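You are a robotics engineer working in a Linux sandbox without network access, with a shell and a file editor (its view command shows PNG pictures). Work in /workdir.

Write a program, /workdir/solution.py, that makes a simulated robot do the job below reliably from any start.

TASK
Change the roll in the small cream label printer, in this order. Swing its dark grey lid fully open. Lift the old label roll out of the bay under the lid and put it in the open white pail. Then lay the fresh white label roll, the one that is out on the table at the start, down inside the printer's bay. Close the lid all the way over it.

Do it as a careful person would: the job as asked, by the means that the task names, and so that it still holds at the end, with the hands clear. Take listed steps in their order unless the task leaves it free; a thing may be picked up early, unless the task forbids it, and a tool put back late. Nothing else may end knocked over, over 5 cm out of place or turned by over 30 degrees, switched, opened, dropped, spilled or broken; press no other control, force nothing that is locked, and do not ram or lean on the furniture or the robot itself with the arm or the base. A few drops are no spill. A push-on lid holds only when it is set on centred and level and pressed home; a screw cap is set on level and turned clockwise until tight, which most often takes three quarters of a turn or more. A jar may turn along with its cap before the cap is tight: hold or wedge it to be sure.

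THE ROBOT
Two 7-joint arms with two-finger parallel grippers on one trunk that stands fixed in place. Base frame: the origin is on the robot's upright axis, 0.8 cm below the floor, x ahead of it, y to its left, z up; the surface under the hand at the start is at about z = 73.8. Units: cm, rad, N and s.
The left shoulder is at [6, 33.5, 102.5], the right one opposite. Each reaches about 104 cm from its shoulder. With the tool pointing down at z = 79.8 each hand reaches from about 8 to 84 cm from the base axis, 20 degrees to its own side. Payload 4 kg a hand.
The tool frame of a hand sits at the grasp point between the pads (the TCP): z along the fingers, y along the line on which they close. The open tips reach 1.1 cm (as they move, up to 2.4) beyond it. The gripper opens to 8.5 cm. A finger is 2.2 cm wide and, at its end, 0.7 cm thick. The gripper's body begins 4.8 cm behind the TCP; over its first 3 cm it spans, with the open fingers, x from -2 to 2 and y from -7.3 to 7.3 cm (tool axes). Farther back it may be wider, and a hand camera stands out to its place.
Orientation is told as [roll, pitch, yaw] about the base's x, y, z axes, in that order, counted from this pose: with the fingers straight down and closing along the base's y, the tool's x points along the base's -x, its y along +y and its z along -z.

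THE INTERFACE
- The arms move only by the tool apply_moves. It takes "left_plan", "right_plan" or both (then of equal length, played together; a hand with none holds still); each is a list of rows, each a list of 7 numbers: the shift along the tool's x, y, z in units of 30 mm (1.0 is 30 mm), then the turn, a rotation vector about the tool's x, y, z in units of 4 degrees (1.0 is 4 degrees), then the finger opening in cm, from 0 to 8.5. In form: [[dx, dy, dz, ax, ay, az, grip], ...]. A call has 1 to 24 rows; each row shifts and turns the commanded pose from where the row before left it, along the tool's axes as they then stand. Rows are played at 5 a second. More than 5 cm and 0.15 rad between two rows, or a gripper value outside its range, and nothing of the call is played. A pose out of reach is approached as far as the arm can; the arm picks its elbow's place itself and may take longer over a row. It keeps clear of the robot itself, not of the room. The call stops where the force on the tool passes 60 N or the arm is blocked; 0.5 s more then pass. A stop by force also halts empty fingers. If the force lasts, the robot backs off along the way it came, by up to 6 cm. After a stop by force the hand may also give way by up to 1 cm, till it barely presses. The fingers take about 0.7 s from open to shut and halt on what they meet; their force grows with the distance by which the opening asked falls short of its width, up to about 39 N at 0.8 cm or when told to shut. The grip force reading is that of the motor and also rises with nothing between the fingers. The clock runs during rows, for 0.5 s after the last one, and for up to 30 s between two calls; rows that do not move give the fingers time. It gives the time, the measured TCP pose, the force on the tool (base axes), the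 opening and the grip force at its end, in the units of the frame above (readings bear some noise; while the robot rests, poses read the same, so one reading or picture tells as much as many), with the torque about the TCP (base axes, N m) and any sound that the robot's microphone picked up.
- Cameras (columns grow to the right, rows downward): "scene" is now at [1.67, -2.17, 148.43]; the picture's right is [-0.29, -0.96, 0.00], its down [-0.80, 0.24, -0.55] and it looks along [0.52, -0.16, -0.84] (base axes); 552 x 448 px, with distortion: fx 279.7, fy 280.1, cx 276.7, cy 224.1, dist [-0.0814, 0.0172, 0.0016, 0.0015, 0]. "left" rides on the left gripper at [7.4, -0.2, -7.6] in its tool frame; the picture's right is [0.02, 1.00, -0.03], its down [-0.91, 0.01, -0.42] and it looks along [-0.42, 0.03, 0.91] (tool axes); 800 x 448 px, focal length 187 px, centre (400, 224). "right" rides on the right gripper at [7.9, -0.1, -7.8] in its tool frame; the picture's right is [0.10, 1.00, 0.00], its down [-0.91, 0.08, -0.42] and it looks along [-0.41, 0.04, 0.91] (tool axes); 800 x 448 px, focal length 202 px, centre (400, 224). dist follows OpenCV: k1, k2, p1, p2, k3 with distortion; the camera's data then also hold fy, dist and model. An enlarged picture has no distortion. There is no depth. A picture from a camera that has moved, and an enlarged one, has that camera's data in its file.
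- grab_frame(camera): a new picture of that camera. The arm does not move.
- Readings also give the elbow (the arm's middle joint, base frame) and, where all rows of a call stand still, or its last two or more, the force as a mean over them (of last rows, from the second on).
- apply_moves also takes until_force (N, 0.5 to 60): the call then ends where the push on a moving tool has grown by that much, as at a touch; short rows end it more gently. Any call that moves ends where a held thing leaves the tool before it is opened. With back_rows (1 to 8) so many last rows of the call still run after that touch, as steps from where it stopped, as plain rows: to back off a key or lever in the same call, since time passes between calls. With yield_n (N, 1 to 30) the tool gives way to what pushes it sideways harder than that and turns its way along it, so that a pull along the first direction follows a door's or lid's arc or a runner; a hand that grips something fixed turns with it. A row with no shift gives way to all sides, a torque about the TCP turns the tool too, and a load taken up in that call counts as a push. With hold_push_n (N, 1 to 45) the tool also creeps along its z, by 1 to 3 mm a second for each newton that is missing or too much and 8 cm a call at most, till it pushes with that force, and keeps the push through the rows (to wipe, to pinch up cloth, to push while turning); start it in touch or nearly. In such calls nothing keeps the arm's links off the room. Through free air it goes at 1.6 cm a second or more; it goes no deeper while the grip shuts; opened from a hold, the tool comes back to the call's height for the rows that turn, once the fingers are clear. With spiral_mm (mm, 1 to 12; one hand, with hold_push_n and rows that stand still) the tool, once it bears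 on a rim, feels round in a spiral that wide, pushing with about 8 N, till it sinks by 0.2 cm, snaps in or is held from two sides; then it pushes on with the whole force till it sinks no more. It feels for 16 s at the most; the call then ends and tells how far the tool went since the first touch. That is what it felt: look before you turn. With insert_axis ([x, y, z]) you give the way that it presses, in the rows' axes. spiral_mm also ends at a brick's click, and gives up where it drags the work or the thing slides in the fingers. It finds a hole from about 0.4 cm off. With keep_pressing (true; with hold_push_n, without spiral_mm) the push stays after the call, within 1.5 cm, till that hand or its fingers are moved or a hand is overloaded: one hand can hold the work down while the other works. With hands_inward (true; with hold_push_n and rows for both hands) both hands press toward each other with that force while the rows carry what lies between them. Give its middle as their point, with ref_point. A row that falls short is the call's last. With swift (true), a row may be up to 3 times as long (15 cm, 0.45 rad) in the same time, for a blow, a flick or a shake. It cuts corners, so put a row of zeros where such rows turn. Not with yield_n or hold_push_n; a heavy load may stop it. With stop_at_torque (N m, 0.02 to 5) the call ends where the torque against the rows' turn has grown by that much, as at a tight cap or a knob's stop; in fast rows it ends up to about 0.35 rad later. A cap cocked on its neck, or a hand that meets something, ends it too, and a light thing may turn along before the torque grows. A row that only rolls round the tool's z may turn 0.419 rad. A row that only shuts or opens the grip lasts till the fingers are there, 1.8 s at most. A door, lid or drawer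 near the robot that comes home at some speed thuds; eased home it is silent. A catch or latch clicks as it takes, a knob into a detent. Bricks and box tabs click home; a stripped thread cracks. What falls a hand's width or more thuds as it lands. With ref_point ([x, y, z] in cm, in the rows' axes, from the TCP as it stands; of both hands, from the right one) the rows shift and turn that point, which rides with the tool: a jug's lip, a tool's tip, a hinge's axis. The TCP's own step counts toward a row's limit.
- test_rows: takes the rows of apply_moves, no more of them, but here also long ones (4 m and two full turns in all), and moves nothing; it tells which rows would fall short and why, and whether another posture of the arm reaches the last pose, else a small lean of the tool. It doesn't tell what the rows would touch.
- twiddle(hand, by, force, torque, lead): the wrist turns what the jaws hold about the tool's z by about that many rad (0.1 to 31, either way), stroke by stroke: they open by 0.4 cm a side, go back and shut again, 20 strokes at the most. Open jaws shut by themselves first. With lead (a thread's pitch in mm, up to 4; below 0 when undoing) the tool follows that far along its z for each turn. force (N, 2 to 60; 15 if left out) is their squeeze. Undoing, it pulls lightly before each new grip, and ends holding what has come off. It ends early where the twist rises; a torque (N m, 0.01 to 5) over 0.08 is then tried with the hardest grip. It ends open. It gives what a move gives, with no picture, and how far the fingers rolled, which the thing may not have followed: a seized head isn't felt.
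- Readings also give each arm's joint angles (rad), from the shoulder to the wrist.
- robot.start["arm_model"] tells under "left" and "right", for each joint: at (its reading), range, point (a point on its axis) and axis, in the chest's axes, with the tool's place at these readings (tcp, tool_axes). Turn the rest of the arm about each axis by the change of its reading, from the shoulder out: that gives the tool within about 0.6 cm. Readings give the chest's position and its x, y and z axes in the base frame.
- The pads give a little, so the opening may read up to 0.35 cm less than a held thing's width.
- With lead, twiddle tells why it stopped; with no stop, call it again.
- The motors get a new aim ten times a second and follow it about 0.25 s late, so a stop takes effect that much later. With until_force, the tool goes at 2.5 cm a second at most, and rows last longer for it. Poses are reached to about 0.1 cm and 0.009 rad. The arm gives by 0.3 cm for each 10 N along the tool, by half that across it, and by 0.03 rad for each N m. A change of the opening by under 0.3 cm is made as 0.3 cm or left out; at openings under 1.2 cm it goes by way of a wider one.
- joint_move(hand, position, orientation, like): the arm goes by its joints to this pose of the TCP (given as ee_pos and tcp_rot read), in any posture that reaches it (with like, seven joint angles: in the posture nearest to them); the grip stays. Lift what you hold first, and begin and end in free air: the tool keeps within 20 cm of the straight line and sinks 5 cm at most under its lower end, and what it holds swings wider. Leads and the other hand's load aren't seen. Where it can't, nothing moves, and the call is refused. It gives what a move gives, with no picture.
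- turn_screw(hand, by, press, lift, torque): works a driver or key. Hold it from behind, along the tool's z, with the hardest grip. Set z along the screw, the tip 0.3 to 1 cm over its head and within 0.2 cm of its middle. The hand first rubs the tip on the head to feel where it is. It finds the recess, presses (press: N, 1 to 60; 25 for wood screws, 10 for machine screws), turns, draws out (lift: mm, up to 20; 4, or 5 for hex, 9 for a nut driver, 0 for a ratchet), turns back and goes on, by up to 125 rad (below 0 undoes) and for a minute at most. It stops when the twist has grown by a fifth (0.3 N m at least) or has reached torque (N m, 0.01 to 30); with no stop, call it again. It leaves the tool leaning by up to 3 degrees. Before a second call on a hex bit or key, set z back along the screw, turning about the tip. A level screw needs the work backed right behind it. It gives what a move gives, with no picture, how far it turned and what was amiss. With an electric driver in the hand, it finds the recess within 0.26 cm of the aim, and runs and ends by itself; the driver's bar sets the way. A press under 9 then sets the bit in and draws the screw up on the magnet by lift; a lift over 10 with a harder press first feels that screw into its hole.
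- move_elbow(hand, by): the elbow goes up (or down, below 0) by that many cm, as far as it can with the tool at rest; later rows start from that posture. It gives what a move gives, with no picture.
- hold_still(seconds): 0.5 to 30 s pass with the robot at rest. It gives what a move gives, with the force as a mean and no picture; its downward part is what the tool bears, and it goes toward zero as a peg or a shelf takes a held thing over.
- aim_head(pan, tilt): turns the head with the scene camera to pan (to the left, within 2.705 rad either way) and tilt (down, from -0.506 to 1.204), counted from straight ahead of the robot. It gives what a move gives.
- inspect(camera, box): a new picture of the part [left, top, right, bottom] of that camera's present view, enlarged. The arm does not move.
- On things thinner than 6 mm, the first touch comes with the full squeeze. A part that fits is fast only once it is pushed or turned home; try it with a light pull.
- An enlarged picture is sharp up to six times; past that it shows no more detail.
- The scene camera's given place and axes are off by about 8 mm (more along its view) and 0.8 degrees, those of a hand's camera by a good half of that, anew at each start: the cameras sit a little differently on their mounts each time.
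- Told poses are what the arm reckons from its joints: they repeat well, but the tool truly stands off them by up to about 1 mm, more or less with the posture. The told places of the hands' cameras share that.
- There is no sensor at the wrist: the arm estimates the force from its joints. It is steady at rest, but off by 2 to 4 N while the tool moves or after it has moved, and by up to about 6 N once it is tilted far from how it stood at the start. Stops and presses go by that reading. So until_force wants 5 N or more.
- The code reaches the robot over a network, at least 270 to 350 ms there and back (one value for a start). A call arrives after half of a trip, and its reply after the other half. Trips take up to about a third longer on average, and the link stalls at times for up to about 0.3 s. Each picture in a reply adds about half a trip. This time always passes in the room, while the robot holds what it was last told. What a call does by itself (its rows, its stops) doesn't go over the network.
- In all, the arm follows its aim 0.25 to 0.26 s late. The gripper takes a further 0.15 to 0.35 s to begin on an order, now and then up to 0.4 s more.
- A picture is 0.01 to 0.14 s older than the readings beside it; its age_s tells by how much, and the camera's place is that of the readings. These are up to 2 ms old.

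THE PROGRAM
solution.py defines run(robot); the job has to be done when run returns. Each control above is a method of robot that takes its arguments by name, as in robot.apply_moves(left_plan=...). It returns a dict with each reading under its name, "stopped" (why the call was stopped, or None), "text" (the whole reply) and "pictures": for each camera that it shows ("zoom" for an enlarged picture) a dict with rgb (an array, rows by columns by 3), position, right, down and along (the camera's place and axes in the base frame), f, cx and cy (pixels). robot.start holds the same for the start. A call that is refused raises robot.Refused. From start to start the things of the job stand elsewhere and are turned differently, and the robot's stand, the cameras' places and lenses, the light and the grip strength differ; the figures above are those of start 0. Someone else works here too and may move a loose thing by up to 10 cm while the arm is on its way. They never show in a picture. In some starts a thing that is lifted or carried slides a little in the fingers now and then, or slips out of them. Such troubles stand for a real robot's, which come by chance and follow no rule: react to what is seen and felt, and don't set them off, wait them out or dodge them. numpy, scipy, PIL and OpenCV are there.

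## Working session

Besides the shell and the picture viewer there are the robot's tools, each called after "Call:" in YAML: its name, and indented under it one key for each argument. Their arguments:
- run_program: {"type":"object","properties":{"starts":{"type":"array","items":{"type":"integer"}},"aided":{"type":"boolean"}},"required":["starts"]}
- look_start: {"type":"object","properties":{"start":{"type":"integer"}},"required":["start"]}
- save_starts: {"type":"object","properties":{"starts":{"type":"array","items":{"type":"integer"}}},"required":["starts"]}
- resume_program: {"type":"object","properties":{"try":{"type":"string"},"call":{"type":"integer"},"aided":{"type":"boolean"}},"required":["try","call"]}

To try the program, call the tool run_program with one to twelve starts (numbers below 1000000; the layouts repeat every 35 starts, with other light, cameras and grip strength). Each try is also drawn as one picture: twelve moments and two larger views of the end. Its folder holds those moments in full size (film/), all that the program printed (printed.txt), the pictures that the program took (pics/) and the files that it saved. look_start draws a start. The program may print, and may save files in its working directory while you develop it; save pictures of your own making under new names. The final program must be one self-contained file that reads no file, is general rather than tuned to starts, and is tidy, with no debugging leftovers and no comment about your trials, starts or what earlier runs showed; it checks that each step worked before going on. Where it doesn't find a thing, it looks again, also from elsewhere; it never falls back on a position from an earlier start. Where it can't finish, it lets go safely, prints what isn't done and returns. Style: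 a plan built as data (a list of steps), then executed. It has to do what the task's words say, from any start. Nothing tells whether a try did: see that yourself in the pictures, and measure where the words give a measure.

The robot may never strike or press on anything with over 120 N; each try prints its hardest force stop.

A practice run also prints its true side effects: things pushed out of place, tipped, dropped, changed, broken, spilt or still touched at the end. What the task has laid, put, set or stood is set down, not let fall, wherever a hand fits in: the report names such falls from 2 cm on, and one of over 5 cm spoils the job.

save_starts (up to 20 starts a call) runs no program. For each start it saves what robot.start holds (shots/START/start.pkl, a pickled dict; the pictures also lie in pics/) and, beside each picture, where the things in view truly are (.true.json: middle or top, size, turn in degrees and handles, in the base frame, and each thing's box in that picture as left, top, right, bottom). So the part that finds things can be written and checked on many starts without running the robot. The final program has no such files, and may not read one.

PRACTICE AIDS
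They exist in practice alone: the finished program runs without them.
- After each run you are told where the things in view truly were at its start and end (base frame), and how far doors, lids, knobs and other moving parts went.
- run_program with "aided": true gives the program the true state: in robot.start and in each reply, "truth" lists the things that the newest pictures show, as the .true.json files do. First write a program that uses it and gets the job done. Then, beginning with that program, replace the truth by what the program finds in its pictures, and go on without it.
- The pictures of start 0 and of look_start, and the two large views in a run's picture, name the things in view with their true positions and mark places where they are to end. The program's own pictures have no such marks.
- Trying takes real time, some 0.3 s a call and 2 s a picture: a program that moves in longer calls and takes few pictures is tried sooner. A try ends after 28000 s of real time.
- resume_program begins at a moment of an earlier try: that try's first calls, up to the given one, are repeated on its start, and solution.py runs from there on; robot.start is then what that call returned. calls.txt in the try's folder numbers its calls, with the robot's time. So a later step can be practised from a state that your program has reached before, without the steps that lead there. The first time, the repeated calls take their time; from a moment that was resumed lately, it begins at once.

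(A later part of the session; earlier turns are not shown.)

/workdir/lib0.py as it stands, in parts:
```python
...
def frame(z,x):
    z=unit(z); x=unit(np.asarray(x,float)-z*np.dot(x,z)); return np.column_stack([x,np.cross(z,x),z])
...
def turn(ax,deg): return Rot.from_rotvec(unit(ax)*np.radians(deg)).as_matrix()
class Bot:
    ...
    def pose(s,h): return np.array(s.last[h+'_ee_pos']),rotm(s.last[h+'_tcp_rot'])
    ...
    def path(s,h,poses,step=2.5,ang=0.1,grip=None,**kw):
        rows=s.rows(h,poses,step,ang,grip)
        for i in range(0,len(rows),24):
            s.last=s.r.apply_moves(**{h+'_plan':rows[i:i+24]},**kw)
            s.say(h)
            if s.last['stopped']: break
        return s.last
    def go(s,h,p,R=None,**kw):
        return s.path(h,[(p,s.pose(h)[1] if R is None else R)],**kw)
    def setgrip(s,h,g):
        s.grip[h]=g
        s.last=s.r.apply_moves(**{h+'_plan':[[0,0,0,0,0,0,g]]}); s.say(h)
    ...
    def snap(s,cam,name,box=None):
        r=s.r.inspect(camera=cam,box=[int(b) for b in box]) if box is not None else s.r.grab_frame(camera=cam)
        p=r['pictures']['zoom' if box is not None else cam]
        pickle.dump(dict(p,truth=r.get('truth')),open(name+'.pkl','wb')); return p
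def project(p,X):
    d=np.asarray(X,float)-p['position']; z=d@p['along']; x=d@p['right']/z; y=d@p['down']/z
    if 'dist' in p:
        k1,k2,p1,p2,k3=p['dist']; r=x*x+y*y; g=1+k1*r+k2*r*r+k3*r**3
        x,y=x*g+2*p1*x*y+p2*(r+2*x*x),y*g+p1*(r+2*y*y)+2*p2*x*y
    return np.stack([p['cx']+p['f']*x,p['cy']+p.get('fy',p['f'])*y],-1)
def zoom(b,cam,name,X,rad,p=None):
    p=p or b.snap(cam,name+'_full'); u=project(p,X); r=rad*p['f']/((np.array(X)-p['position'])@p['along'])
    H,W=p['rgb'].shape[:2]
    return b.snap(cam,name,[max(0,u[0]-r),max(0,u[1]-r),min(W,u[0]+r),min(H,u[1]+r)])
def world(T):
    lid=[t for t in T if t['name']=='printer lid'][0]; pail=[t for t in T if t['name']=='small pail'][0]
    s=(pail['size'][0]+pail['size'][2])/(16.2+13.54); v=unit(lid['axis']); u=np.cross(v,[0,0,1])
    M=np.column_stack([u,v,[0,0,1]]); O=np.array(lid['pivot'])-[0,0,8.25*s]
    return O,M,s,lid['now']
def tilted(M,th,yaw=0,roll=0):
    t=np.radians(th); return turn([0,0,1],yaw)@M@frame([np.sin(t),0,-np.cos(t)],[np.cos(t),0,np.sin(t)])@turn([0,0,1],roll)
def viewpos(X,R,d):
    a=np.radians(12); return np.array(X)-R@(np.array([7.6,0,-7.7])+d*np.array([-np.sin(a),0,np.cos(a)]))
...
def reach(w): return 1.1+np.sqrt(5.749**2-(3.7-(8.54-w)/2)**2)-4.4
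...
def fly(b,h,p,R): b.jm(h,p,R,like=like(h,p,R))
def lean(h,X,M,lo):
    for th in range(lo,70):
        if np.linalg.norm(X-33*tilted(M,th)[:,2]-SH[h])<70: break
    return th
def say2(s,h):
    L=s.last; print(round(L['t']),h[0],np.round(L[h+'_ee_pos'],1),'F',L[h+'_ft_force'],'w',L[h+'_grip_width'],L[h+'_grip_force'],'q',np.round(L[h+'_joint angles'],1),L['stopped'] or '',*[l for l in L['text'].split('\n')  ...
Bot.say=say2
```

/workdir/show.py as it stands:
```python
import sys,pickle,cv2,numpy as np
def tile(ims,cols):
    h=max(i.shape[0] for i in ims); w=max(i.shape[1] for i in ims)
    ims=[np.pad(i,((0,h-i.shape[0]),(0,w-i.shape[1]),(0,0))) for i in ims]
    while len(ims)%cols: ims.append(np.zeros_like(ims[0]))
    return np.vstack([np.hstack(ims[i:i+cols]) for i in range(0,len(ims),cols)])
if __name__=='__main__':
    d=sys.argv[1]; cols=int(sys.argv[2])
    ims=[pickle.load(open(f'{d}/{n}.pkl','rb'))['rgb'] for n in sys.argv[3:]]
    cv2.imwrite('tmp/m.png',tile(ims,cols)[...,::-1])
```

View /workdir/tmp/m.png

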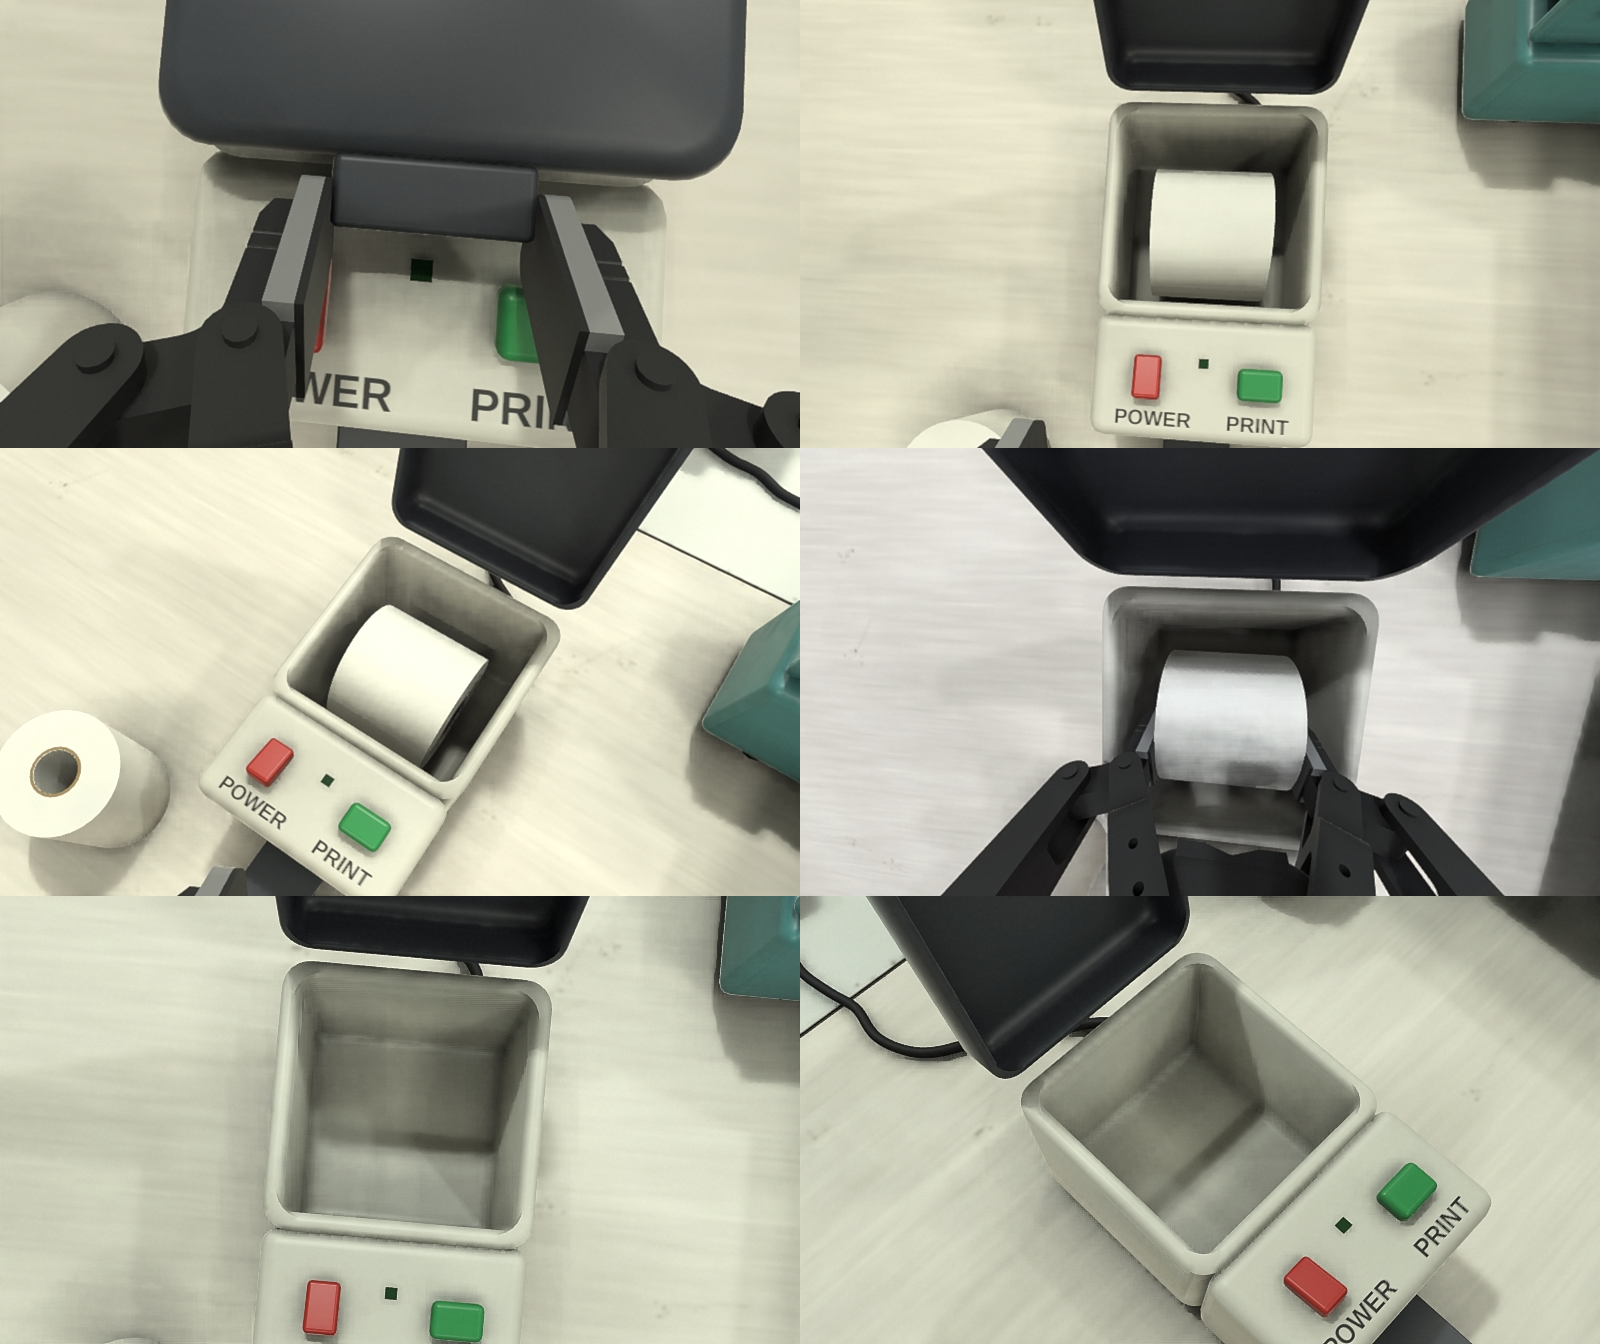

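```bash
cd /workdir; sed -i "s/L\['stopped'\] or '',\*\[l for l/*[l[:90] for l/" lib0.py; cat > body.py <<'E'
def run(robot):
    b=Bot(robot); T0=robot.start['truth']
    O,M,s,a=world(T0); P=lambda *x:O+s*M@np.array(x,float)
    pail=np.array([t for t in T0 if t['name']=='small pail'][0]['centre']); fresh=np.array([t for t in T0 if t['name']=='label roll' and t['tilt']<10][0]['centre'])
    I=np.eye(3); UP=I[2]
    park={'left':np.array([52,52,115.]),'right':np.array([52,-52,115.])}
    for h in park: fly(b,h,park[h],tilted(I,10))
    b.last=robot.aim_head(pan=0,tilt=0.95)
    def state(n):
        b.snap('scene',n); T=pickle.load(open(n+'.pkl','rb'))['truth']
        print(n,[(t['pivot'],t['now']) for t in T if t['name']=='printer lid'],[(t['centre'],t['yaw'],t['tilt']) for t in T if t['name']=='label roll']); return T
    state('s0')
    h='right'
    def pinch(al,th,side,off=0):
        R=tilted(M,th); L=M@turn([0,1,0],al)
        X=P(0,0,8.25)+L@np.array([-11.3*s-0.75-off,0,2.03*s])
        return X-R@np.array([side*0.7,0,reach(3.8*s)-0.4]),R
    def swing(a0,a1,side,t0,t1):
        p,R=pinch(a0,t0,side); b.go(h,p+[0,0,2.5]-1.5*M[:,0],R,grip=4*s+1.2); b.go(h,p,R,step=.5); b.setgrip(h,4*s-.6)
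        n=int(abs(a1-a0)/2.5); ps=[pinch(al,th,side) for al,th in zip(np.linspace(a0,a1,n),np.linspace(t0,t1,n))][1:]
        b.path(h,ps)
        b.setgrip(h,4*s+1.2); p,R=b.pose(h); b.go(h,p-2*R[:,2]+[0,0,1])
    p,R=pinch(a,30,1); fly(b,h,p+[-6,0,14],R)
    swing(a,55,1,30,35)
    swing(55,106,-1,35,lean(h,P(5.2,0,19.5),M,30))
    R=tilted(M,30); b.go(h,viewpos(P(-7,0,10),R,30),R,grip=8.5); zoom(b,h,'open',P(-7,0,10),16)
    O,M,_,a=world(pickle.load(open('open_full.pkl','rb'))['truth']+T0); print(O,a)
    th=lean(h,P(-6.4,0,15),M,20); R=tilted(M,th); p=P(-6.41,0,4.92)-R[:,2]*2.0; print('tilt',th,p)
    b.go(h,p+[0,0,6],R,grip=6.17*s+.8); b.go(h,p,R,until_force=8,step=.4); b.setgrip(h,6.17*s-1)
    b.go(h,p+[0,0,10],R,step=1)
    R=tilted(I,12,20); c=pail+UP*(-6.77+.5+3.58)*s-1.2*R[:,0]*[1,1,0]; p=c-2*R[:,2]; print('pail goal',p)
    b.go(h,p+UP*17,R); b.snap(h,'overpail'); zoom(b,'scene','overpail_s',pail,13)
    b.go(h,p+UP*4,R,until_force=8,step=.6); b.go(h,p-UP*1,R,until_force=7,step=.22); state('inpail'); zoom(b,'scene','inpail_s',pail+UP*3,13)
    b.setgrip(h,6.17*s+.6); b.go(h,p+UP*18,R)
    b.go(h,viewpos(pail+6*UP,R,27),R,grip=8.5); zoom(b,h,'pail',pail+6*UP,11)
    fly(b,h,park[h],tilted(I,10)); zoom(b,'scene','pail_s',pail,12)
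    h='left'
    R=tilted(I,10,-30); b.go(h,viewpos(fresh,R,26),R,step=4); zoom(b,h,'stand',fresh,9)
    R=tilted(I,55,-100); p=fresh+UP*.3; b.go(h,p-5*R[:,2]+3*UP,R); zoom(b,h,'stand2',fresh,7); b.go(h,p,R,until_force=8,step=.6); b.setgrip(h,7.16*s-1)
    c=P(-27,22,3.58); R2=tilted(M,-35,-90)
    b.path(h,[(p+4*UP,R),(c+4*UP,R2)]); b.go(h,c-UP*.8,R2,until_force=7,step=.22); b.setgrip(h,8.5); state('laid0'); b.go(h,c-R2[:,2]*8,R2); state('laid1')
    R=tilted(M,15); b.go(h,viewpos(c,R,24),R); zoom(b,h,'lie',c,9); T=pickle.load(open('lie_full.pkl','rb'))['truth']
    t=min([t for t in T if t['name']=='label roll'],key=lambda t:np.linalg.norm(t['centre']-c)); print(t); c=np.array(t['centre'])
    p=c-2*R[:,2]; b.go(h,p+5*UP,R); b.go(h,p,R,until_force=8,step=.6); b.setgrip(h,6.17*s-1); b.go(h,p+12*UP,R)
    th=lean(h,P(-6.4,0,15),M,20); R=tilted(M,th); p=P(-6.41,0,4.92)-R[:,2]*2.0; print('tilt',th,p)
    b.go(h,p+10*UP,R); b.snap(h,'overbay'); b.go(h,p+3*UP,R,until_force=8,step=.6); b.go(h,p-.8*UP,R,until_force=7,step=.22); b.setgrip(h,6.17*s+.6); b.go(h,p+8*UP,R,step=1); b.go(h,p+16*UP-3*M[:,0],R)
    swing(a,52,-1,lean(h,P(5.2,0,19.5),M,30),38); swing(52,12,1,35,30)
    R=tilted(M,20); p=P(-9.5,0,11)-R[:,2]*2.4+.38*UP; b.go(h,b.pose(h)[0]+3*UP,R,grip=0); b.go(h,p+4*UP,R); print('press',p); b.go(h,p-UP,R,until_force=9,step=.22); b.go(h,p+10*UP,R)
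    fly(b,h,park[h],tilted(I,10)); state('end'); zoom(b,'scene','end_s',P(-10,0,7),14)
E
cat lib0.py body.py > solution.py
```

```text
(no output)
```

Call:
run_program:
  starts: [19]
  aided: true

```text
start 19: the program ran to its end; ended at 191 s after 89 calls; force stops 0; side effects: pail was pushed out of place; pail is still touched; picture: runs/006_start19/film.png
truly, at the start (base frame, cm): printer lid middle [80.0, 0.2, 81.7], turned to 7.2 degrees (shut 0.0, open 105.0); label roll middle [79.2, 0.2, 76.2], turned -5.0 degrees; small pail middle [44.6, -31.4, 77.9], turned 165.0 degrees; label roll middle [53.0, 12.6, 74.5], turned -140.0 degrees
truly, at the end (base frame, cm): printer lid middle [79.8, 0.1, 81.3], turned to 2.6 degrees (shut 0.0, open 105.0); label roll middle [54.9, -52.0, 108.7], turned -180.0 degrees; small pail middle [52.4, -52.0, 111.7], turned 145.0 degrees; label roll middle [79.1, 0.2, 76.3], turned 175.0 degrees; printer roll bay top [79.8, 0.1, 72.9], turned -96.0 degrees
truly, parts that move: printer lid turns from 0 (shut) to 105 (open) degrees: 7.2 at the start, 2.5 to 105 on the way, 2.6 at the end; print key slides from 0 (shut) to 3 (open) mm: -0 at the start, -0 to -0 on the way, -0 at the end; printer switch turns from -12 (shut) to 12 (open) degrees: -12 at the start, -12 to -12 on the way, -12 at the end; sealer arm turns from -22 (shut) to 0 (open) degrees: -22 at the start, -22 to -22 on the way, -22 at the end
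 0.7 -0.3]
tilt 23 [78.43884316  0.27611568 78.01703526]
135 l [78.3  0.2 87.8] F [-0.1, 1.4, 0.6] w 5.77 28.6 q [ 0.4  1.1 -0.2  0.7  0.4  1.  -0.5]
139 l [78.5  0.3 81.1] F [-0.2, 1.1, 0.2] w 5.77 28.1 q [ 0.4  1.2 -0.2  0.7  0.4  0.9 -0.5]
144 l [78.4  0.2 78.2] F [0.4, 2.0, 2.2] w 5.77 28.1 q [ 0.4  1.2 -0.1  0.8  0.4  0.8 -0.6] stopped in row 18 (left hand): the force on the tool changed by as much as was asked; the 
145 l [78.4  0.3 78.2] F [-0.5, 1.4, 1.3] w 6.44 0.0 q [ 0.4  1.2 -0.1  0.8  0.4  0.8 -0.6]
148 l [78.4  0.3 86.1] F [0.8, 1.7, -1.7] w 6.44 0.0 q [ 0.4  1.1 -0.2  0.7  0.3  1.  -0.5]
149 l [75.5  0.4 94. ] F [1.1, 2.0, -1.8] w 6.44 0.1 q [ 0.4  1.  -0.2  0.7  0.3  1.1 -0.5]
151 l [87.6 -0.6 94.1] F [-1.8, 2.8, 1.2] w 4.96 0.0 q [ 0.5  1.1 -0.   0.7  0.4  0.7 -0.6]
153 l [89.1 -0.7 91.6] F [-2.3, 1.6, 1.7] w 4.96 0.1 q [ 0.5  1.1  0.   0.6  0.4  0.7 -0.6]
155 l [89.1 -0.8 91.6] F [-2.2, 0.5, 1.7] w 3.74 18.2 q [ 0.5  1.1  0.   0.6  0.4  0.7 -0.6]
160 l [79.1  0.2 91.3] F [1.5, -1.5, -1.4] w 3.74 18.5 q [ 0.5  0.9 -0.   1.1  0.5  0.6 -0.7]
161 l [79.1  0.3 91.4] F [0.3, 2.1, 0.3] w 5.0 0.0 q [ 0.5  0.9 -0.   1.1  0.5  0.6 -0.7]
162 l [77.9  0.4 94. ] F [-0.2, 1.6, -0.8] w 5.0 0.1 q [ 0.5  0.9 -0.   1.1  0.5  0.6 -0.7]
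164 l [76.6  0.5 93. ] F [0.3, 0.3, 0.9] w 5.0 0.0 q [ 0.5  0.9 -0.   1.1  0.4  0.7 -0.7]
166 l [78.   0.2 90.6] F [-1.5, 1.6, -0.4] w 5.0 0.1 q [ 0.5  0.9 -0.   1.   0.4  0.7 -0.7]
168 l [78.   0.4 90.6] F [-0.2, 3.5, 1.3] w 3.74 18.1 q [ 0.5  0.9 -0.   1.   0.4  0.7 -0.7]
172 l [73.2  0.8 84.8] F [4.9, 1.9, 0.7] w 3.74 18.4 q [ 0.5  0.9 -0.   1.2  0.4  0.6 -0.8]
174 l [73.2  0.8 84.8] F [0.0, 2.0, -0.7] w 5.0 0.0 q [ 0.5  0.9 -0.   1.2  0.4  0.6 -0.8]
176 l [72.   0.8 87.5] F [0.6, 0.6, -1.2] w 5.0 0.1 q [ 0.5  0.9 -0.   1.2  0.4  0.6 -0.7]
177 l [72.   0.8 90.5] F [-0.5, 1.6, -0.3] w 0.0 24.7 q [ 0.4  0.9 -0.2  0.9  0.3  1.  -0.5]
179 l [75.5  0.6 88.6] F [-1.2, 1.5, 0.6] w 0.0 23.7 q [ 0.4  1.  -0.2  0.8  0.3  1.  -0.5]
press [75.51521571  0.56847843 84.51512107]
184 l [75.6  0.5 84.9] F [0.4, 2.6, 4.0] w 0.0 20.9 q [ 0.4  1.1 -0.1  0.8  0.3  1.  -0.5] stopped in row 22 (left hand): the force on the tool changed by as much as was asked; the 
186 l [75.5  0.7 94.5] F [-0.1, 0.1, 0.2] w 0.0 24.6 q [ 0.4  1.  -0.2  0.6  0.3  1.2 -0.5]
189 l [ 52.  52. 115.] F [0.9, -0.2, 0.4] w 0.0 24.4 q [-0.5  0.3 -0.2  1.1 -0.   1.5  0.4]
end [([85.2, -0.4, 79.3], 2.6)] [([54.9, -52.0, 108.7], -180.0, 90), ([79.1, 0.2, 76.3], 175.0, 90)]
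```

```bash
cd /workdir; sed -n '16,52p' runs/006_start19/printed.txt | sed 's/(.* hand): the force.*//' | cut -c1-210; python3 show.py runs/006_start19 3 overpail inpail_s pail_s lie overbay end_s
```

```text
46 r [87.7 -0.5 93.9] F [0.3, -1.7, -0.3] w 5.0 0.0 q [ 0.6  1.1  0.4  0.7  0.3  0.7 -0.8]
49 r [66.6  1.6 98.9] F [-1.0, -1.0, -0.3] w 8.47 0.0 q [ 0.8  0.7  0.3  1.1  0.2  0.9 -0.8]
[85.2        -0.4        71.56042367] 105.0
tilt 26 [78.34403598  0.2855964  77.97361365]
53 r [78.5  0.3 84. ] F [0.2, -2.6, -2.2] w 6.59 0.0 q [ 0.6  1.1  0.2  0.7  0.1  0.9 -0.7]
56 r [78.3  0.3 80. ] F [0.3, -1.6, -3.0] w 6.51 0.0 q [ 0.6  1.2  0.2  0.8  0.1  0.8 -0.7] stopped in row 13 
58 r [78.4  0.2 80.2] F [-0.3, -1.2, -0.5] w 5.77 27.6 q [ 0.6  1.2  0.2  0.8  0.1  0.9 -0.7]
60 r [78.3  0.3 88. ] F [-0.8, -4.4, -0.6] w 5.77 28.1 q [ 0.6  1.1  0.2  0.7  0.1  1.  -0.7]
pail goal [ 43.10626414 -31.94367539  77.33272425]
65 r [ 43.1 -31.9  94.3] F [-0.9, -1.0, -3.5] w 5.77 27.8 q [-0.2  0.2 -0.1  2.1 -0.1  0.7  0.4]
72 r [ 43.2 -32.   81.2] F [-1.3, -1.4, -1.5] w 5.77 28.0 q [-0.2  0.5 -0.1  2.3 -0.1  0.2  0.5]
74 r [ 43.2 -32.   80.6] F [-1.5, -0.9, -2.5] w 5.77 27.8 q [-0.1  0.5 -0.1  2.3 -0.1  0.2  0.5] stopped in row 6 
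inpail [([85.2, -0.4, 79.3], 105.0)] [([43.0, -32.1, 75.8], -160.0, 90), ([53.0, 12.6, 74.5], -140.0, 0)]
82 r [ 43.3 -32.   80.6] F [-1.4, -1.1, -2.1] w 5.85 0.1 q [-0.1  0.5 -0.1  2.3 -0.1  0.2  0.5]
84 r [ 43.1 -31.9  95.3] F [0.7, -2.4, -2.0] w 5.88 0.0 q [-0.2  0.1 -0.1  2.1 -0.1  0.7  0.4]
85 r [ 39.1 -33.3 101.8] F [-0.4, -1.2, -3.6] w 5.88 0.0 q [-0.2 -0.  -0.1  2.  -0.1  1.   0.5]
89 r [ 52.  -52.  114.9] F [0.0, -0.9, -3.5] w 5.88 0.1 q [-0.6  0.3 -0.2  1.1 -0.   1.5  0.4]
93 l [48.3 15.1 91.6] F [-0.3, 2.7, 0.8] w 8.51 0.1 q [ 0.1  0.4 -0.4  1.8  0.2  0.7 -0.1]
98 l [53.9 16.7 80.7] F [-0.2, 1.4, 3.3] w 8.51 0.0 q [-0.7  1.4 -1.2  1.5  0.3  0.9  1.6]
103 l [53.  12.6 74.8] F [0.3, 1.6, 2.9] w 8.51 0.0 q [-0.7  1.5 -1.1  1.5  0.4  0.8  1.6]
104 l [53.  12.6 74.8] F [0.7, 1.6, 4.2] w 6.7 25.4 q [-0.7  1.5 -1.1  1.5  0.4  0.8  1.6]
109 l [62.  22.6 78.9] F [-2.2, 1.0, -1.5] w 6.7 26.8 q [ 0.3  1.1 -0.3  1.2  0.9  1.3  0.8]
114 l [62.1 22.7 74.9] F [-0.7, 1.1, 0.5] w 6.7 25.2 q [ 0.3  1.1 -0.3  1.2  0.9  1.3  0.7] stopped in row 22 
116 l [62.  22.7 74.9] F [0.6, 1.7, 0.1] w 8.51 0.0 q [ 0.3  1.1 -0.3  1.2  0.9  1.3  0.7]
laid0 [([85.2, -0.4, 79.3], 105.0)] [([55.3, -51.9, 109.1], -180.0, 90), ([62.7, 23.0, 75.0], 175.0, 90)]
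118 l [61.6 18.1 81.5] F [1.4, 3.4, -2.2] w 8.51 0.0 q [ 0.4  1.1 -0.3  1.1  0.8  1.4  0.8]
laid1 [([85.2, -0.4, 79.3], 105.0)] [([55.3, -52.0, 109.1], -180.0, 90), ([62.7, 23.0, 75.0], 175.0, 90)]
123 l [55.5 23.3 89.5] F [0.7, 1.5, 0.6] w 8.51 0.1 q [ 0.   0.5 -0.3  1.8  0.3  0.6 -0.4]
{'name': 'label roll', 'centre': [62.7, 23.0, 75.0], 'size': [6.7, 6.7, 5.8], 'yaw': 175.0, 'tilt': 90, 'foot_top_z': [70.2, 79.7]}
126 l [62.2 23.  81.9] F [-0.7, 1.4, 0.9] w 8.51 0.0 q [ 0.   0.7 -0.2  1.7  0.3  0.5 -0.4]
128 l [62.2 23.  77. ] F [0.6, 1.2, 1.5] w 8.51 0.1 q [ 0.1  0.8 -0.2  1.7  0.4  0.4 -0.4]
130 l [62.2 23.  77. ] F [-0.8, 0.9, 2.6] w 5.77 28.0 q [ 0.1  0.8 -0.2  1.7  0.4  0.4 -0.4]
132 l [62.2 23.  89. ] F [0.3, -0.8, -2.6] w 5.77 27.9 q [ 0.   0.6 -0.3  1.6  0.3  0.7 -0.3]
tilt 23 [78.43884316  0.27611568 78.01703526]
135 l [78.3  0.2 87.8] F [-0.1, 1.4, 0.6] w 5.77 28.6 q [ 0.4  1.1 -0.2  0.7  0.4  1.  -0.5]
139 l [78.5  0.3 81.1] F [-0.2, 1.1, 0.2] w 5.77 28.1 q [ 0.4  1.2 -0.2  0.7  0.4  0.9 -0.5]
144 l [78.4  0.2 78.2] F [0.4, 2.0, 2.2] w 5.77 28.1 q [ 0.4  1.2 -0.1  0.8  0.4  0.8 -0.6] stopped in row 18 
```

View /workdir/tmp/m.png

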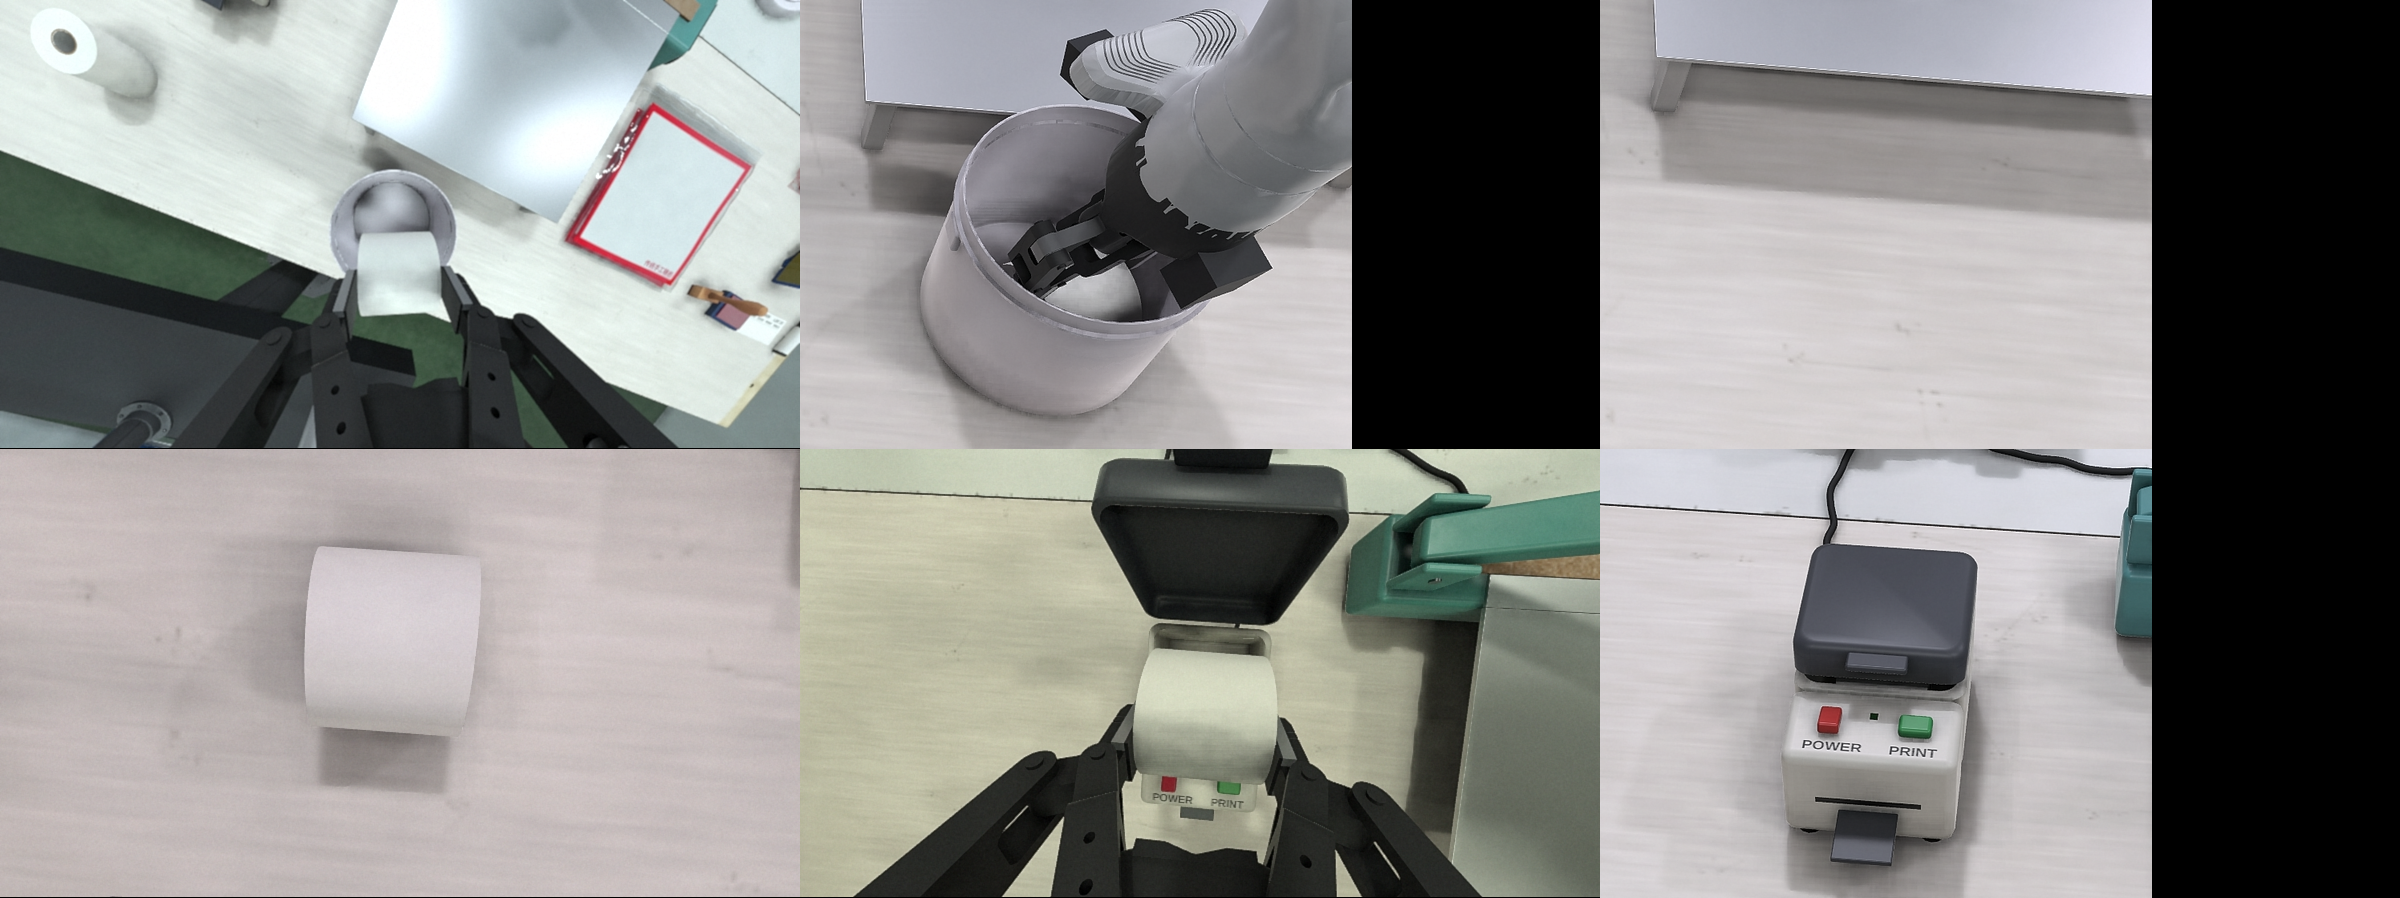

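```bash
cd /workdir; grep -n "" runs/006_start19/calls.txt | sed -n '22,30p' | cut -d: -f2 | tr '\n' ';'; cat > body.py <<'E'
def run(robot):
    b=Bot(robot); T0=robot.start['truth']
    O,M,s,a=world(T0); P=lambda *x:O+s*M@np.array(x,float)
    pail=np.array([t for t in T0 if t['name']=='small pail'][0]['centre'])
    I=np.eye(3); UP=I[2]
    Bot.say=lambda s,h:None
    fly(b,'left',[52,52,115.],tilted(I,10)); h='right'
    for i,(th,yaw) in enumerate([(12,0),(35,60),(35,-60)]):
        R=tilted(I,th,yaw); fly(b,h,viewpos(pail+6*UP,R,27),R); zoom(b,h,f'pail{i}',pail+3*UP,12)
    b.go(h,[55,-15,108],tilted(I,70,90),grip=6.3); zoom(b,'scene','g0',[55,-23,110],17)
    b.go(h,[55,-15,108],tilted(I,70,90,-45)); zoom(b,'scene','g1',[55,-23,110],17)
    R=tilted(I,0,0); foot=pail-6.77*s*UP
    b.go(h,foot+22*UP,R,grip=4)
    for z in (11,10,9,8,7):
        b.go(h,foot+z*UP,R,until_force=8,step=.6); st=b.last['stopped']; b.setgrip(h,7.5); L=b.last
        T=robot.grab_frame(camera='scene')['truth']
        print(z,np.round(L[h+'_ee_pos']-foot,2),bool(st),L[h+'_grip_width'],L[h+'_ft_force'],[np.round(t['centre']-pail,1) for t in T if t['name']=='small pail']); b.setgrip(h,4)
    b.go(h,foot+22*UP,R)
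E
cat lib0.py body.py > solution.py
```

```text
22 56.1 s apply_moves;23 57.5 s apply_moves;24 59.9 s apply_moves;25 64.8 s apply_moves;26 65.1 s grab_frame;27 65.7 s grab_frame;28 66.1 s inspect;29 72.3 s apply_moves;30 74.3 s apply_moves;
```

Call:
run_program:
  starts: [19,25]
  aided: true

```text
start 19: the program ran to its end; ended at 88 s after 40 calls; force stops 0; side effects: none; picture: runs/007_start19/film.png
truly, at the start (base frame, cm): printer lid middle [80.0, 0.2, 81.7], turned to 7.2 degrees (shut 0.0, open 105.0); label roll middle [79.2, 0.2, 76.2], turned -5.0 degrees; small pail middle [44.6, -31.4, 77.9], turned 165.0 degrees; label roll middle [53.0, 12.6, 74.5], turned -140.0 degrees
truly, at the end (base frame, cm): printer lid middle [80.0, 0.2, 81.7], turned to 7.2 degrees (shut 0.0, open 105.0); label roll middle [79.2, 0.2, 76.2], turned -5.0 degrees; small pail middle [44.5, -31.7, 77.9], turned 165.0 degrees; label roll middle [53.0, 12.6, 74.5], turned -140.0 degrees; print key middle [71.2, -1.6, 79.4], slid to -0.0 (shut 0.0, open 0.3); bag sealer middle [73.8, -38.6, 76.5], turned -95.0 degrees; printer switch middle [71.7, 3.6, 79.4], turned to -12.0 degrees (shut -12.0, open 12.0)
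truly, parts that move: printer lid turns from 0 (shut) to 105 (open) degrees: 7.2 at the start, 7.2 to 7.2 on the way, 7.2 at the end; print key slides from 0 (shut) to 3 (open) mm: -0 at the start, -0 to -0 on the way, -0 at the end; printer switch turns from -12 (shut) to 12 (open) degrees: -12 at the start, -12 to -12 on the way, -12 at the end; sealer arm turns from -22 (shut) to 0 (open) degrees: -22 at the start, -22 to -22 on the way, -22 at the end
11 [ 0.17  0.36 16.81] False 7.51 [-1.1, -2.0, -1.8] [array([0., 0., 0.])]
10 [ 0.03  0.14 13.47] False 7.51 [-0.4, -1.3, 0.1] [array([0., 0., 0.])]
9 [-0.06  0.08 11.75] False 7.51 [-1.8, -0.4, 0.2] [array([0., 0., 0.])]
8 [-0.13  0.12 10.08] False 7.51 [-1.2, -0.6, 0.9] [array([0., 0., 0.])]
7 [-0.09  0.01  9.04] False 7.51 [0.1, -0.8, 0.3] [array([-0.1, -0.3,  0. ])]

start 25: the program ran to its end; ended at 84 s after 38 calls; force stops 0; side effects: none; picture: runs/007_start25/film.png
truly, at the start (base frame, cm): printer lid middle [74.0, -0.6, 95.4], turned to 20.7 degrees (shut 0.0, open 105.0); label roll middle [72.3, -0.5, 87.7], turned -5.0 degrees; small pail middle [28.2, -47.8, 89.7], turned 135.0 degrees; label roll middle [50.5, 32.2, 85.7], turned 62.0 degrees; print key middle [63.1, -2.7, 91.4], slid to -0.0 (shut 0.0, open 0.3); printer switch middle [63.7, 3.3, 91.4], turned to -12.0 degrees (shut -12.0, open 12.0)
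truly, at the end (base frame, cm): printer lid middle [74.0, -0.6, 95.4], turned to 20.7 degrees (shut 0.0, open 105.0); label roll middle [72.3, -0.5, 87.7], turned -5.0 degrees; small pail middle [28.5, -46.9, 89.7], turned 144.0 degrees; label roll middle [50.5, 32.2, 85.7], turned 62.0 degrees
truly, parts that move: printer lid turns from 0 (shut) to 105 (open) degrees: 20.7 at the start, 20.7 to 20.7 on the way, 20.7 at the end; print key slides from 0 (shut) to 3 (open) mm: -0 at the start, -0 to -0 on the way, -0 at the end; printer switch turns from -12 (shut) to 12 (open) degrees: -12 at the start, -12 to -12 on the way, -12 at the end; sealer arm turns from -22 (shut) to 0 (open) degrees: -22 at the start, -22 to -22 on the way, -22 at the end
11 [ 0.   -0.06 10.95] False 7.51 [0.1, 0.8, 2.5] [array([0.3, 1. , 0. ])]
10 [ 2.000e-02 -1.000e-02  1.005e+01] False 7.51 [-1.7, 0.1, 1.5] [array([0.3, 1. , 0. ])]
9 [-0.02  0.07  8.99] False 7.51 [0.2, 1.0, 1.8] [array([0.3, 1. , 0. ])]
8 [ 0.   -0.06  8.04] False 7.51 [-0.7, 0.5, -0.2] [array([0.3, 0.9, 0. ])]
7 [-0.04  0.09  6.97] False 7.51 [0.3, -0.3, 0.9] [array([0.3, 0.9, 0. ])]
```

```bash
cd /workdir; python3 - <<'E'
import pickle,cv2
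from show import tile
L=lambda s,n:pickle.load(open(f'runs/007_start{s}/{n}.pkl','rb'))['rgb']
import glob
f=sorted(glob.glob('runs/007_start19/film/*'))
ims=[L(19,'g0'),L(19,'g1'),cv2.imread(f[7])[...,::-1]]+[L(19,f'pail{i}')[:,124:676] for i in range(3)]
cv2.imwrite('tmp/m.png',tile(ims,3)[...,::-1]); print(f[7])
E
tail -22 runs/007_start19/calls.txt | tr '\n' ';'
```

```text
runs/007_start19/film/07_69s.png
19 57.5 s apply_moves;20 61.0 s apply_moves;21 62.5 s apply_moves;22 62.8 s grab_frame;23 64.5 s apply_moves;24 66.9 s apply_moves;25 68.5 s apply_moves;26 68.9 s grab_frame;27 70.8 s apply_moves;28 72.5 s apply_moves;29 74.2 s apply_moves;30 74.5 s grab_frame;31 76.1 s apply_moves;32 77.7 s apply_moves;33 79.1 s apply_moves;34 79.4 s grab_frame;35 81.2 s apply_moves;36 82.8 s apply_moves;37 84.3 s apply_moves;38 84.6 s grab_frame;39 86.4 s apply_moves;40 87.8 s apply_moves;
```

View /workdir/tmp/m.png

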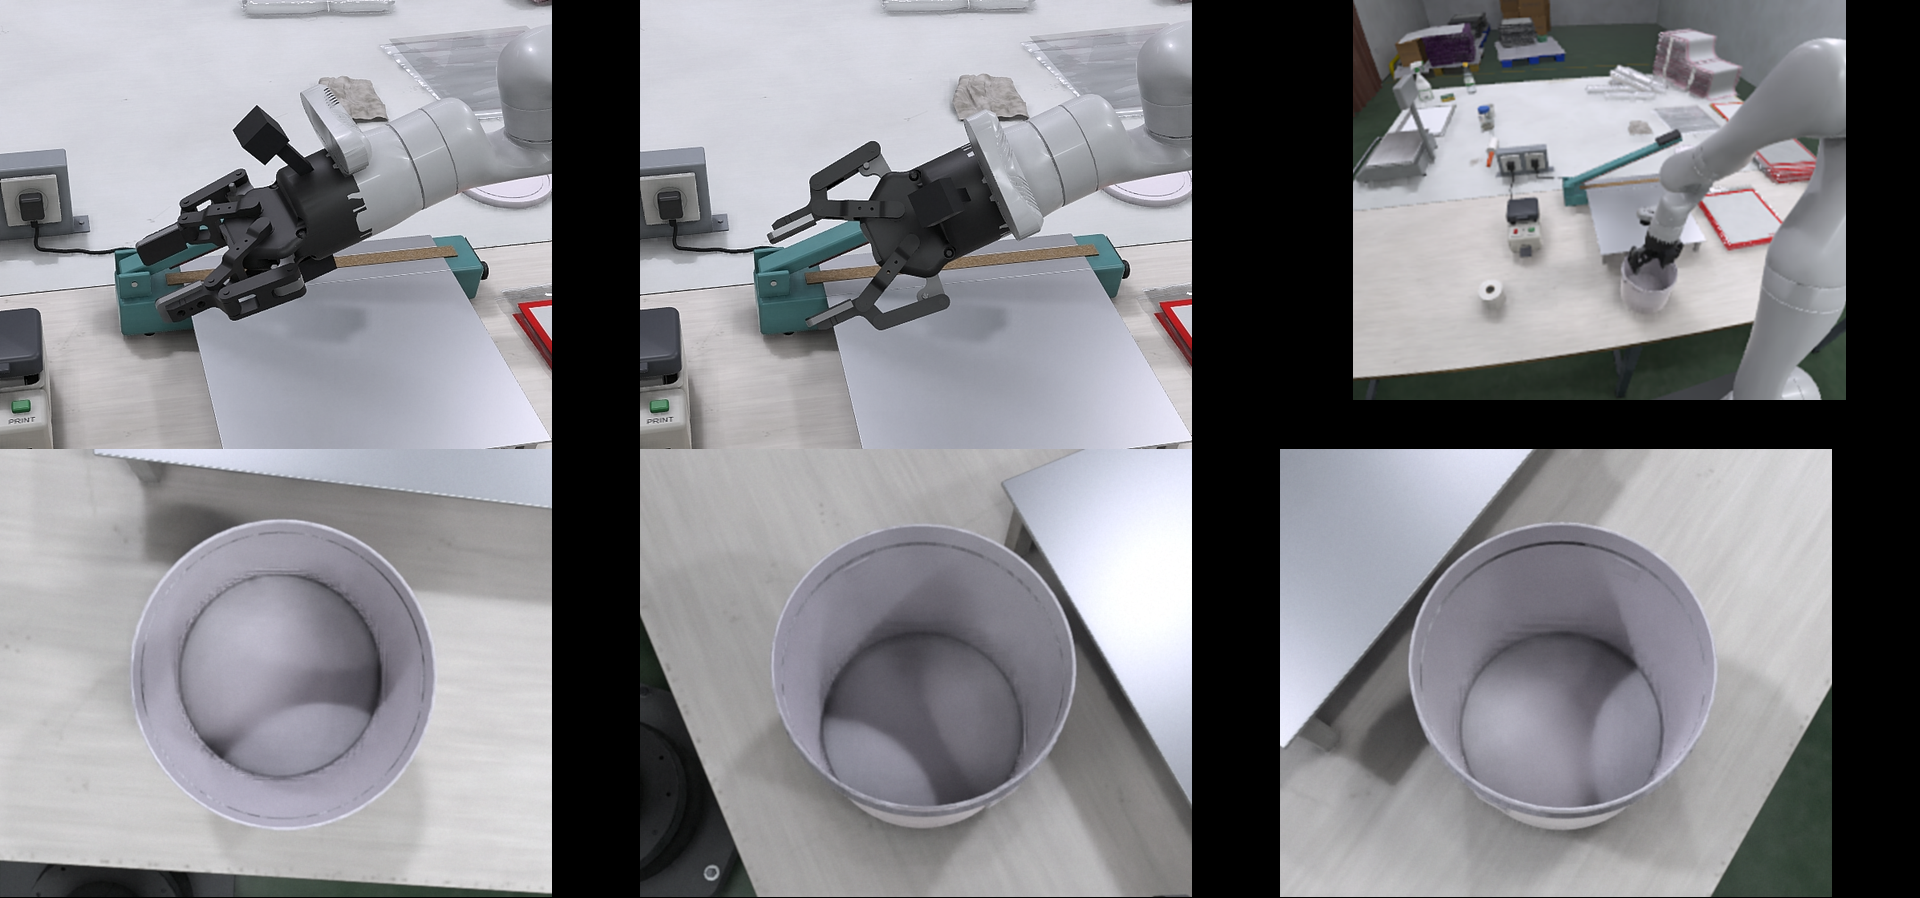

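```bash
cd /workdir; cat > body.py <<'E'
def run(robot):
    b=Bot(robot); I=np.eye(3)
    park={'left':np.array([52,52,115.]),'right':np.array([52,-52,115.])}
    for h in park: fly(b,h,park[h],tilted(I,10))
    b.last=robot.aim_head(pan=0,tilt=0.6)
    for h,sg in(('right',1),('left',-1)):
        R=frame([0,sg,0],[0.55,0,0.84]); b.go(h,[52,sg*6,116],R,grip=6.3); zoom(b,'scene',h,[52,-sg*2,116],13)
        pickle.dump(b.pose(h),open(h+'_pose.pkl','wb'))
        fly(b,h,park[h],tilted(I,10))
    b.go('right',[95,-52,115]); print(b.last['text'][-500:],b.last['stopped']); b.go('right',[60,-52,115])
E
cat lib0.py body.py > solution.py
```

```text
(no output)
```

Call:
run_program:
  starts: [19]
  aided: true

```text
start 19: the program ran to its end; ended at 45 s after 13 calls; force stops 0; side effects: none; picture: runs/008_start19/film.png
truly, at the start (base frame, cm): printer lid middle [80.0, 0.2, 81.7], turned to 7.2 degrees (shut 0.0, open 105.0); label roll middle [79.2, 0.2, 76.2], turned -5.0 degrees; small pail middle [44.6, -31.4, 77.9], turned 165.0 degrees; label roll middle [53.0, 12.6, 74.5], turned -140.0 degrees
truly, at the end (base frame, cm): printer lid middle [80.0, 0.2, 81.7], turned to 7.2 degrees (shut 0.0, open 105.0); label roll middle [79.2, 0.2, 76.2], turned -5.0 degrees; small pail middle [44.6, -31.4, 77.9], turned 165.0 degrees; label roll middle [53.0, 12.6, 74.5], turned -140.0 degrees; printer roll bay top [79.7, 0.2, 72.9], turned -95.0 degrees; sealer arm middle [88.4, -40.7, 89.6], turned to -22.0 degrees (shut -22.0, open 0.0)
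truly, parts that move: printer lid turns from 0 (shut) to 105 (open) degrees: 7.2 at the start, 7.2 to 7.2 on the way, 7.2 at the end; printer switch turns from -12 (shut) to 12 (open) degrees: -12 at the start, -12 to -12 on the way, -12 at the end; print key slides from 0 (shut) to 3 (open) mm: -0 at the start, -0 to -0 on the way, -0 at the end; sealer arm turns from -22 (shut) to 0 (open) degrees: -22 at the start, -22 to -22 on the way, -22 at the end
8 l [ 52.  52. 115.] F [-0.4, 0.5, 0.3] w 8.51 0.0 q [-0.6  0.3 -0.2  1.1  0.   1.5  0.4]
14 r [ 52. -52. 115.] F [-0.5, -2.4, -0.9] w 8.51 0.0 q [-0.6  0.3 -0.2  1.1  0.   1.5  0.4]
22 r [ 52.1   6.  116. ] F [-4.3, -3.2, 0.4] w 6.33 0.0 q [-0.3  0.8 -0.8  1.7 -1.4  1.   1.7]
28 r [ 52. -52. 115.] F [-0.6, -0.9, -1.6] w 6.33 0.2 q [-0.6  0.3 -0.2  1.1  0.   1.5  0.4]
34 l [ 52.1  -6.1 116.3] F [-1.7, 2.0, 3.3] w 6.33 0.1 q [-0.3  0.8 -0.8  1.7 -1.4  1.   1.7]
41 l [ 52.   52.  115.1] F [0.3, -0.7, 0.1] w 6.33 0.1 q [-0.6  0.3 -0.2  1.1  0.   1.5  0.4]
43 r [ 67.8 -52.  114.9] F [-1.6, -2.5, -0.4] w 6.33 0.0 q [-0.3  0.9 -0.1  0.   0.1  2.   0.3]
t_grip_width: 6.33
right_grip_force: 0.0
right_joint angles: [-0.332, 0.934, -0.147, 0.037, 0.08, 2.009, 0.297]
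right_elbow: [37.79, -44.5, 127.59]
right hand out of reach, approached as far as the arm can: row 7 (row 7: joint 4 at its end (1 is at the shoulder); short by 0.9 cm and 0.0 rad)
right joints allow a turn about the tool's z of: [3.316, -2.793]
chest position: [0.0, 0.0, 102.49]
chest axes: [[1.0, 0.0001, -0.0001], [-0.0001, 1.0, 0.0], [0.0001, 0.0, 1.0]]
head pan, tilt: [-0.002, 0.6] None
45 r [ 59.9 -52.  115.1] F [0.9, -0.5, 0.0] w 6.33 0.2 q [-0.5  0.5 -0.2  0.8  0.1  1.6  0.3]
```

```bash
cd /workdir; python3 - <<'E'
import pickle,cv2,numpy as np
from show import tile
from lib0 import project
ims=[]
for h in('right','left'):
    p=pickle.load(open(f'runs/008_start19/{h}.pkl','rb')); t,R=pickle.load(open(f'runs/008_start19/{h}_pose.pkl','rb'))
    im=cv2.resize((255*(p['rgb']/255)**.6).astype(np.uint8),None,fx=1.6,fy=1.6)
    for x in range(-10,11,2):
        for z in range(-20,3,2):
            cv2.circle(im,tuple((project(p,t+R@[x,0,z])*1.6).astype(int).tolist()),2,(255,0,0) if x==0 or z%10==0 else (255,255,0),-1)
    ims.append(im)
cv2.imwrite('tmp/m.png',tile(ims,2)[...,::-1])
E
```

```text
(no output)
```

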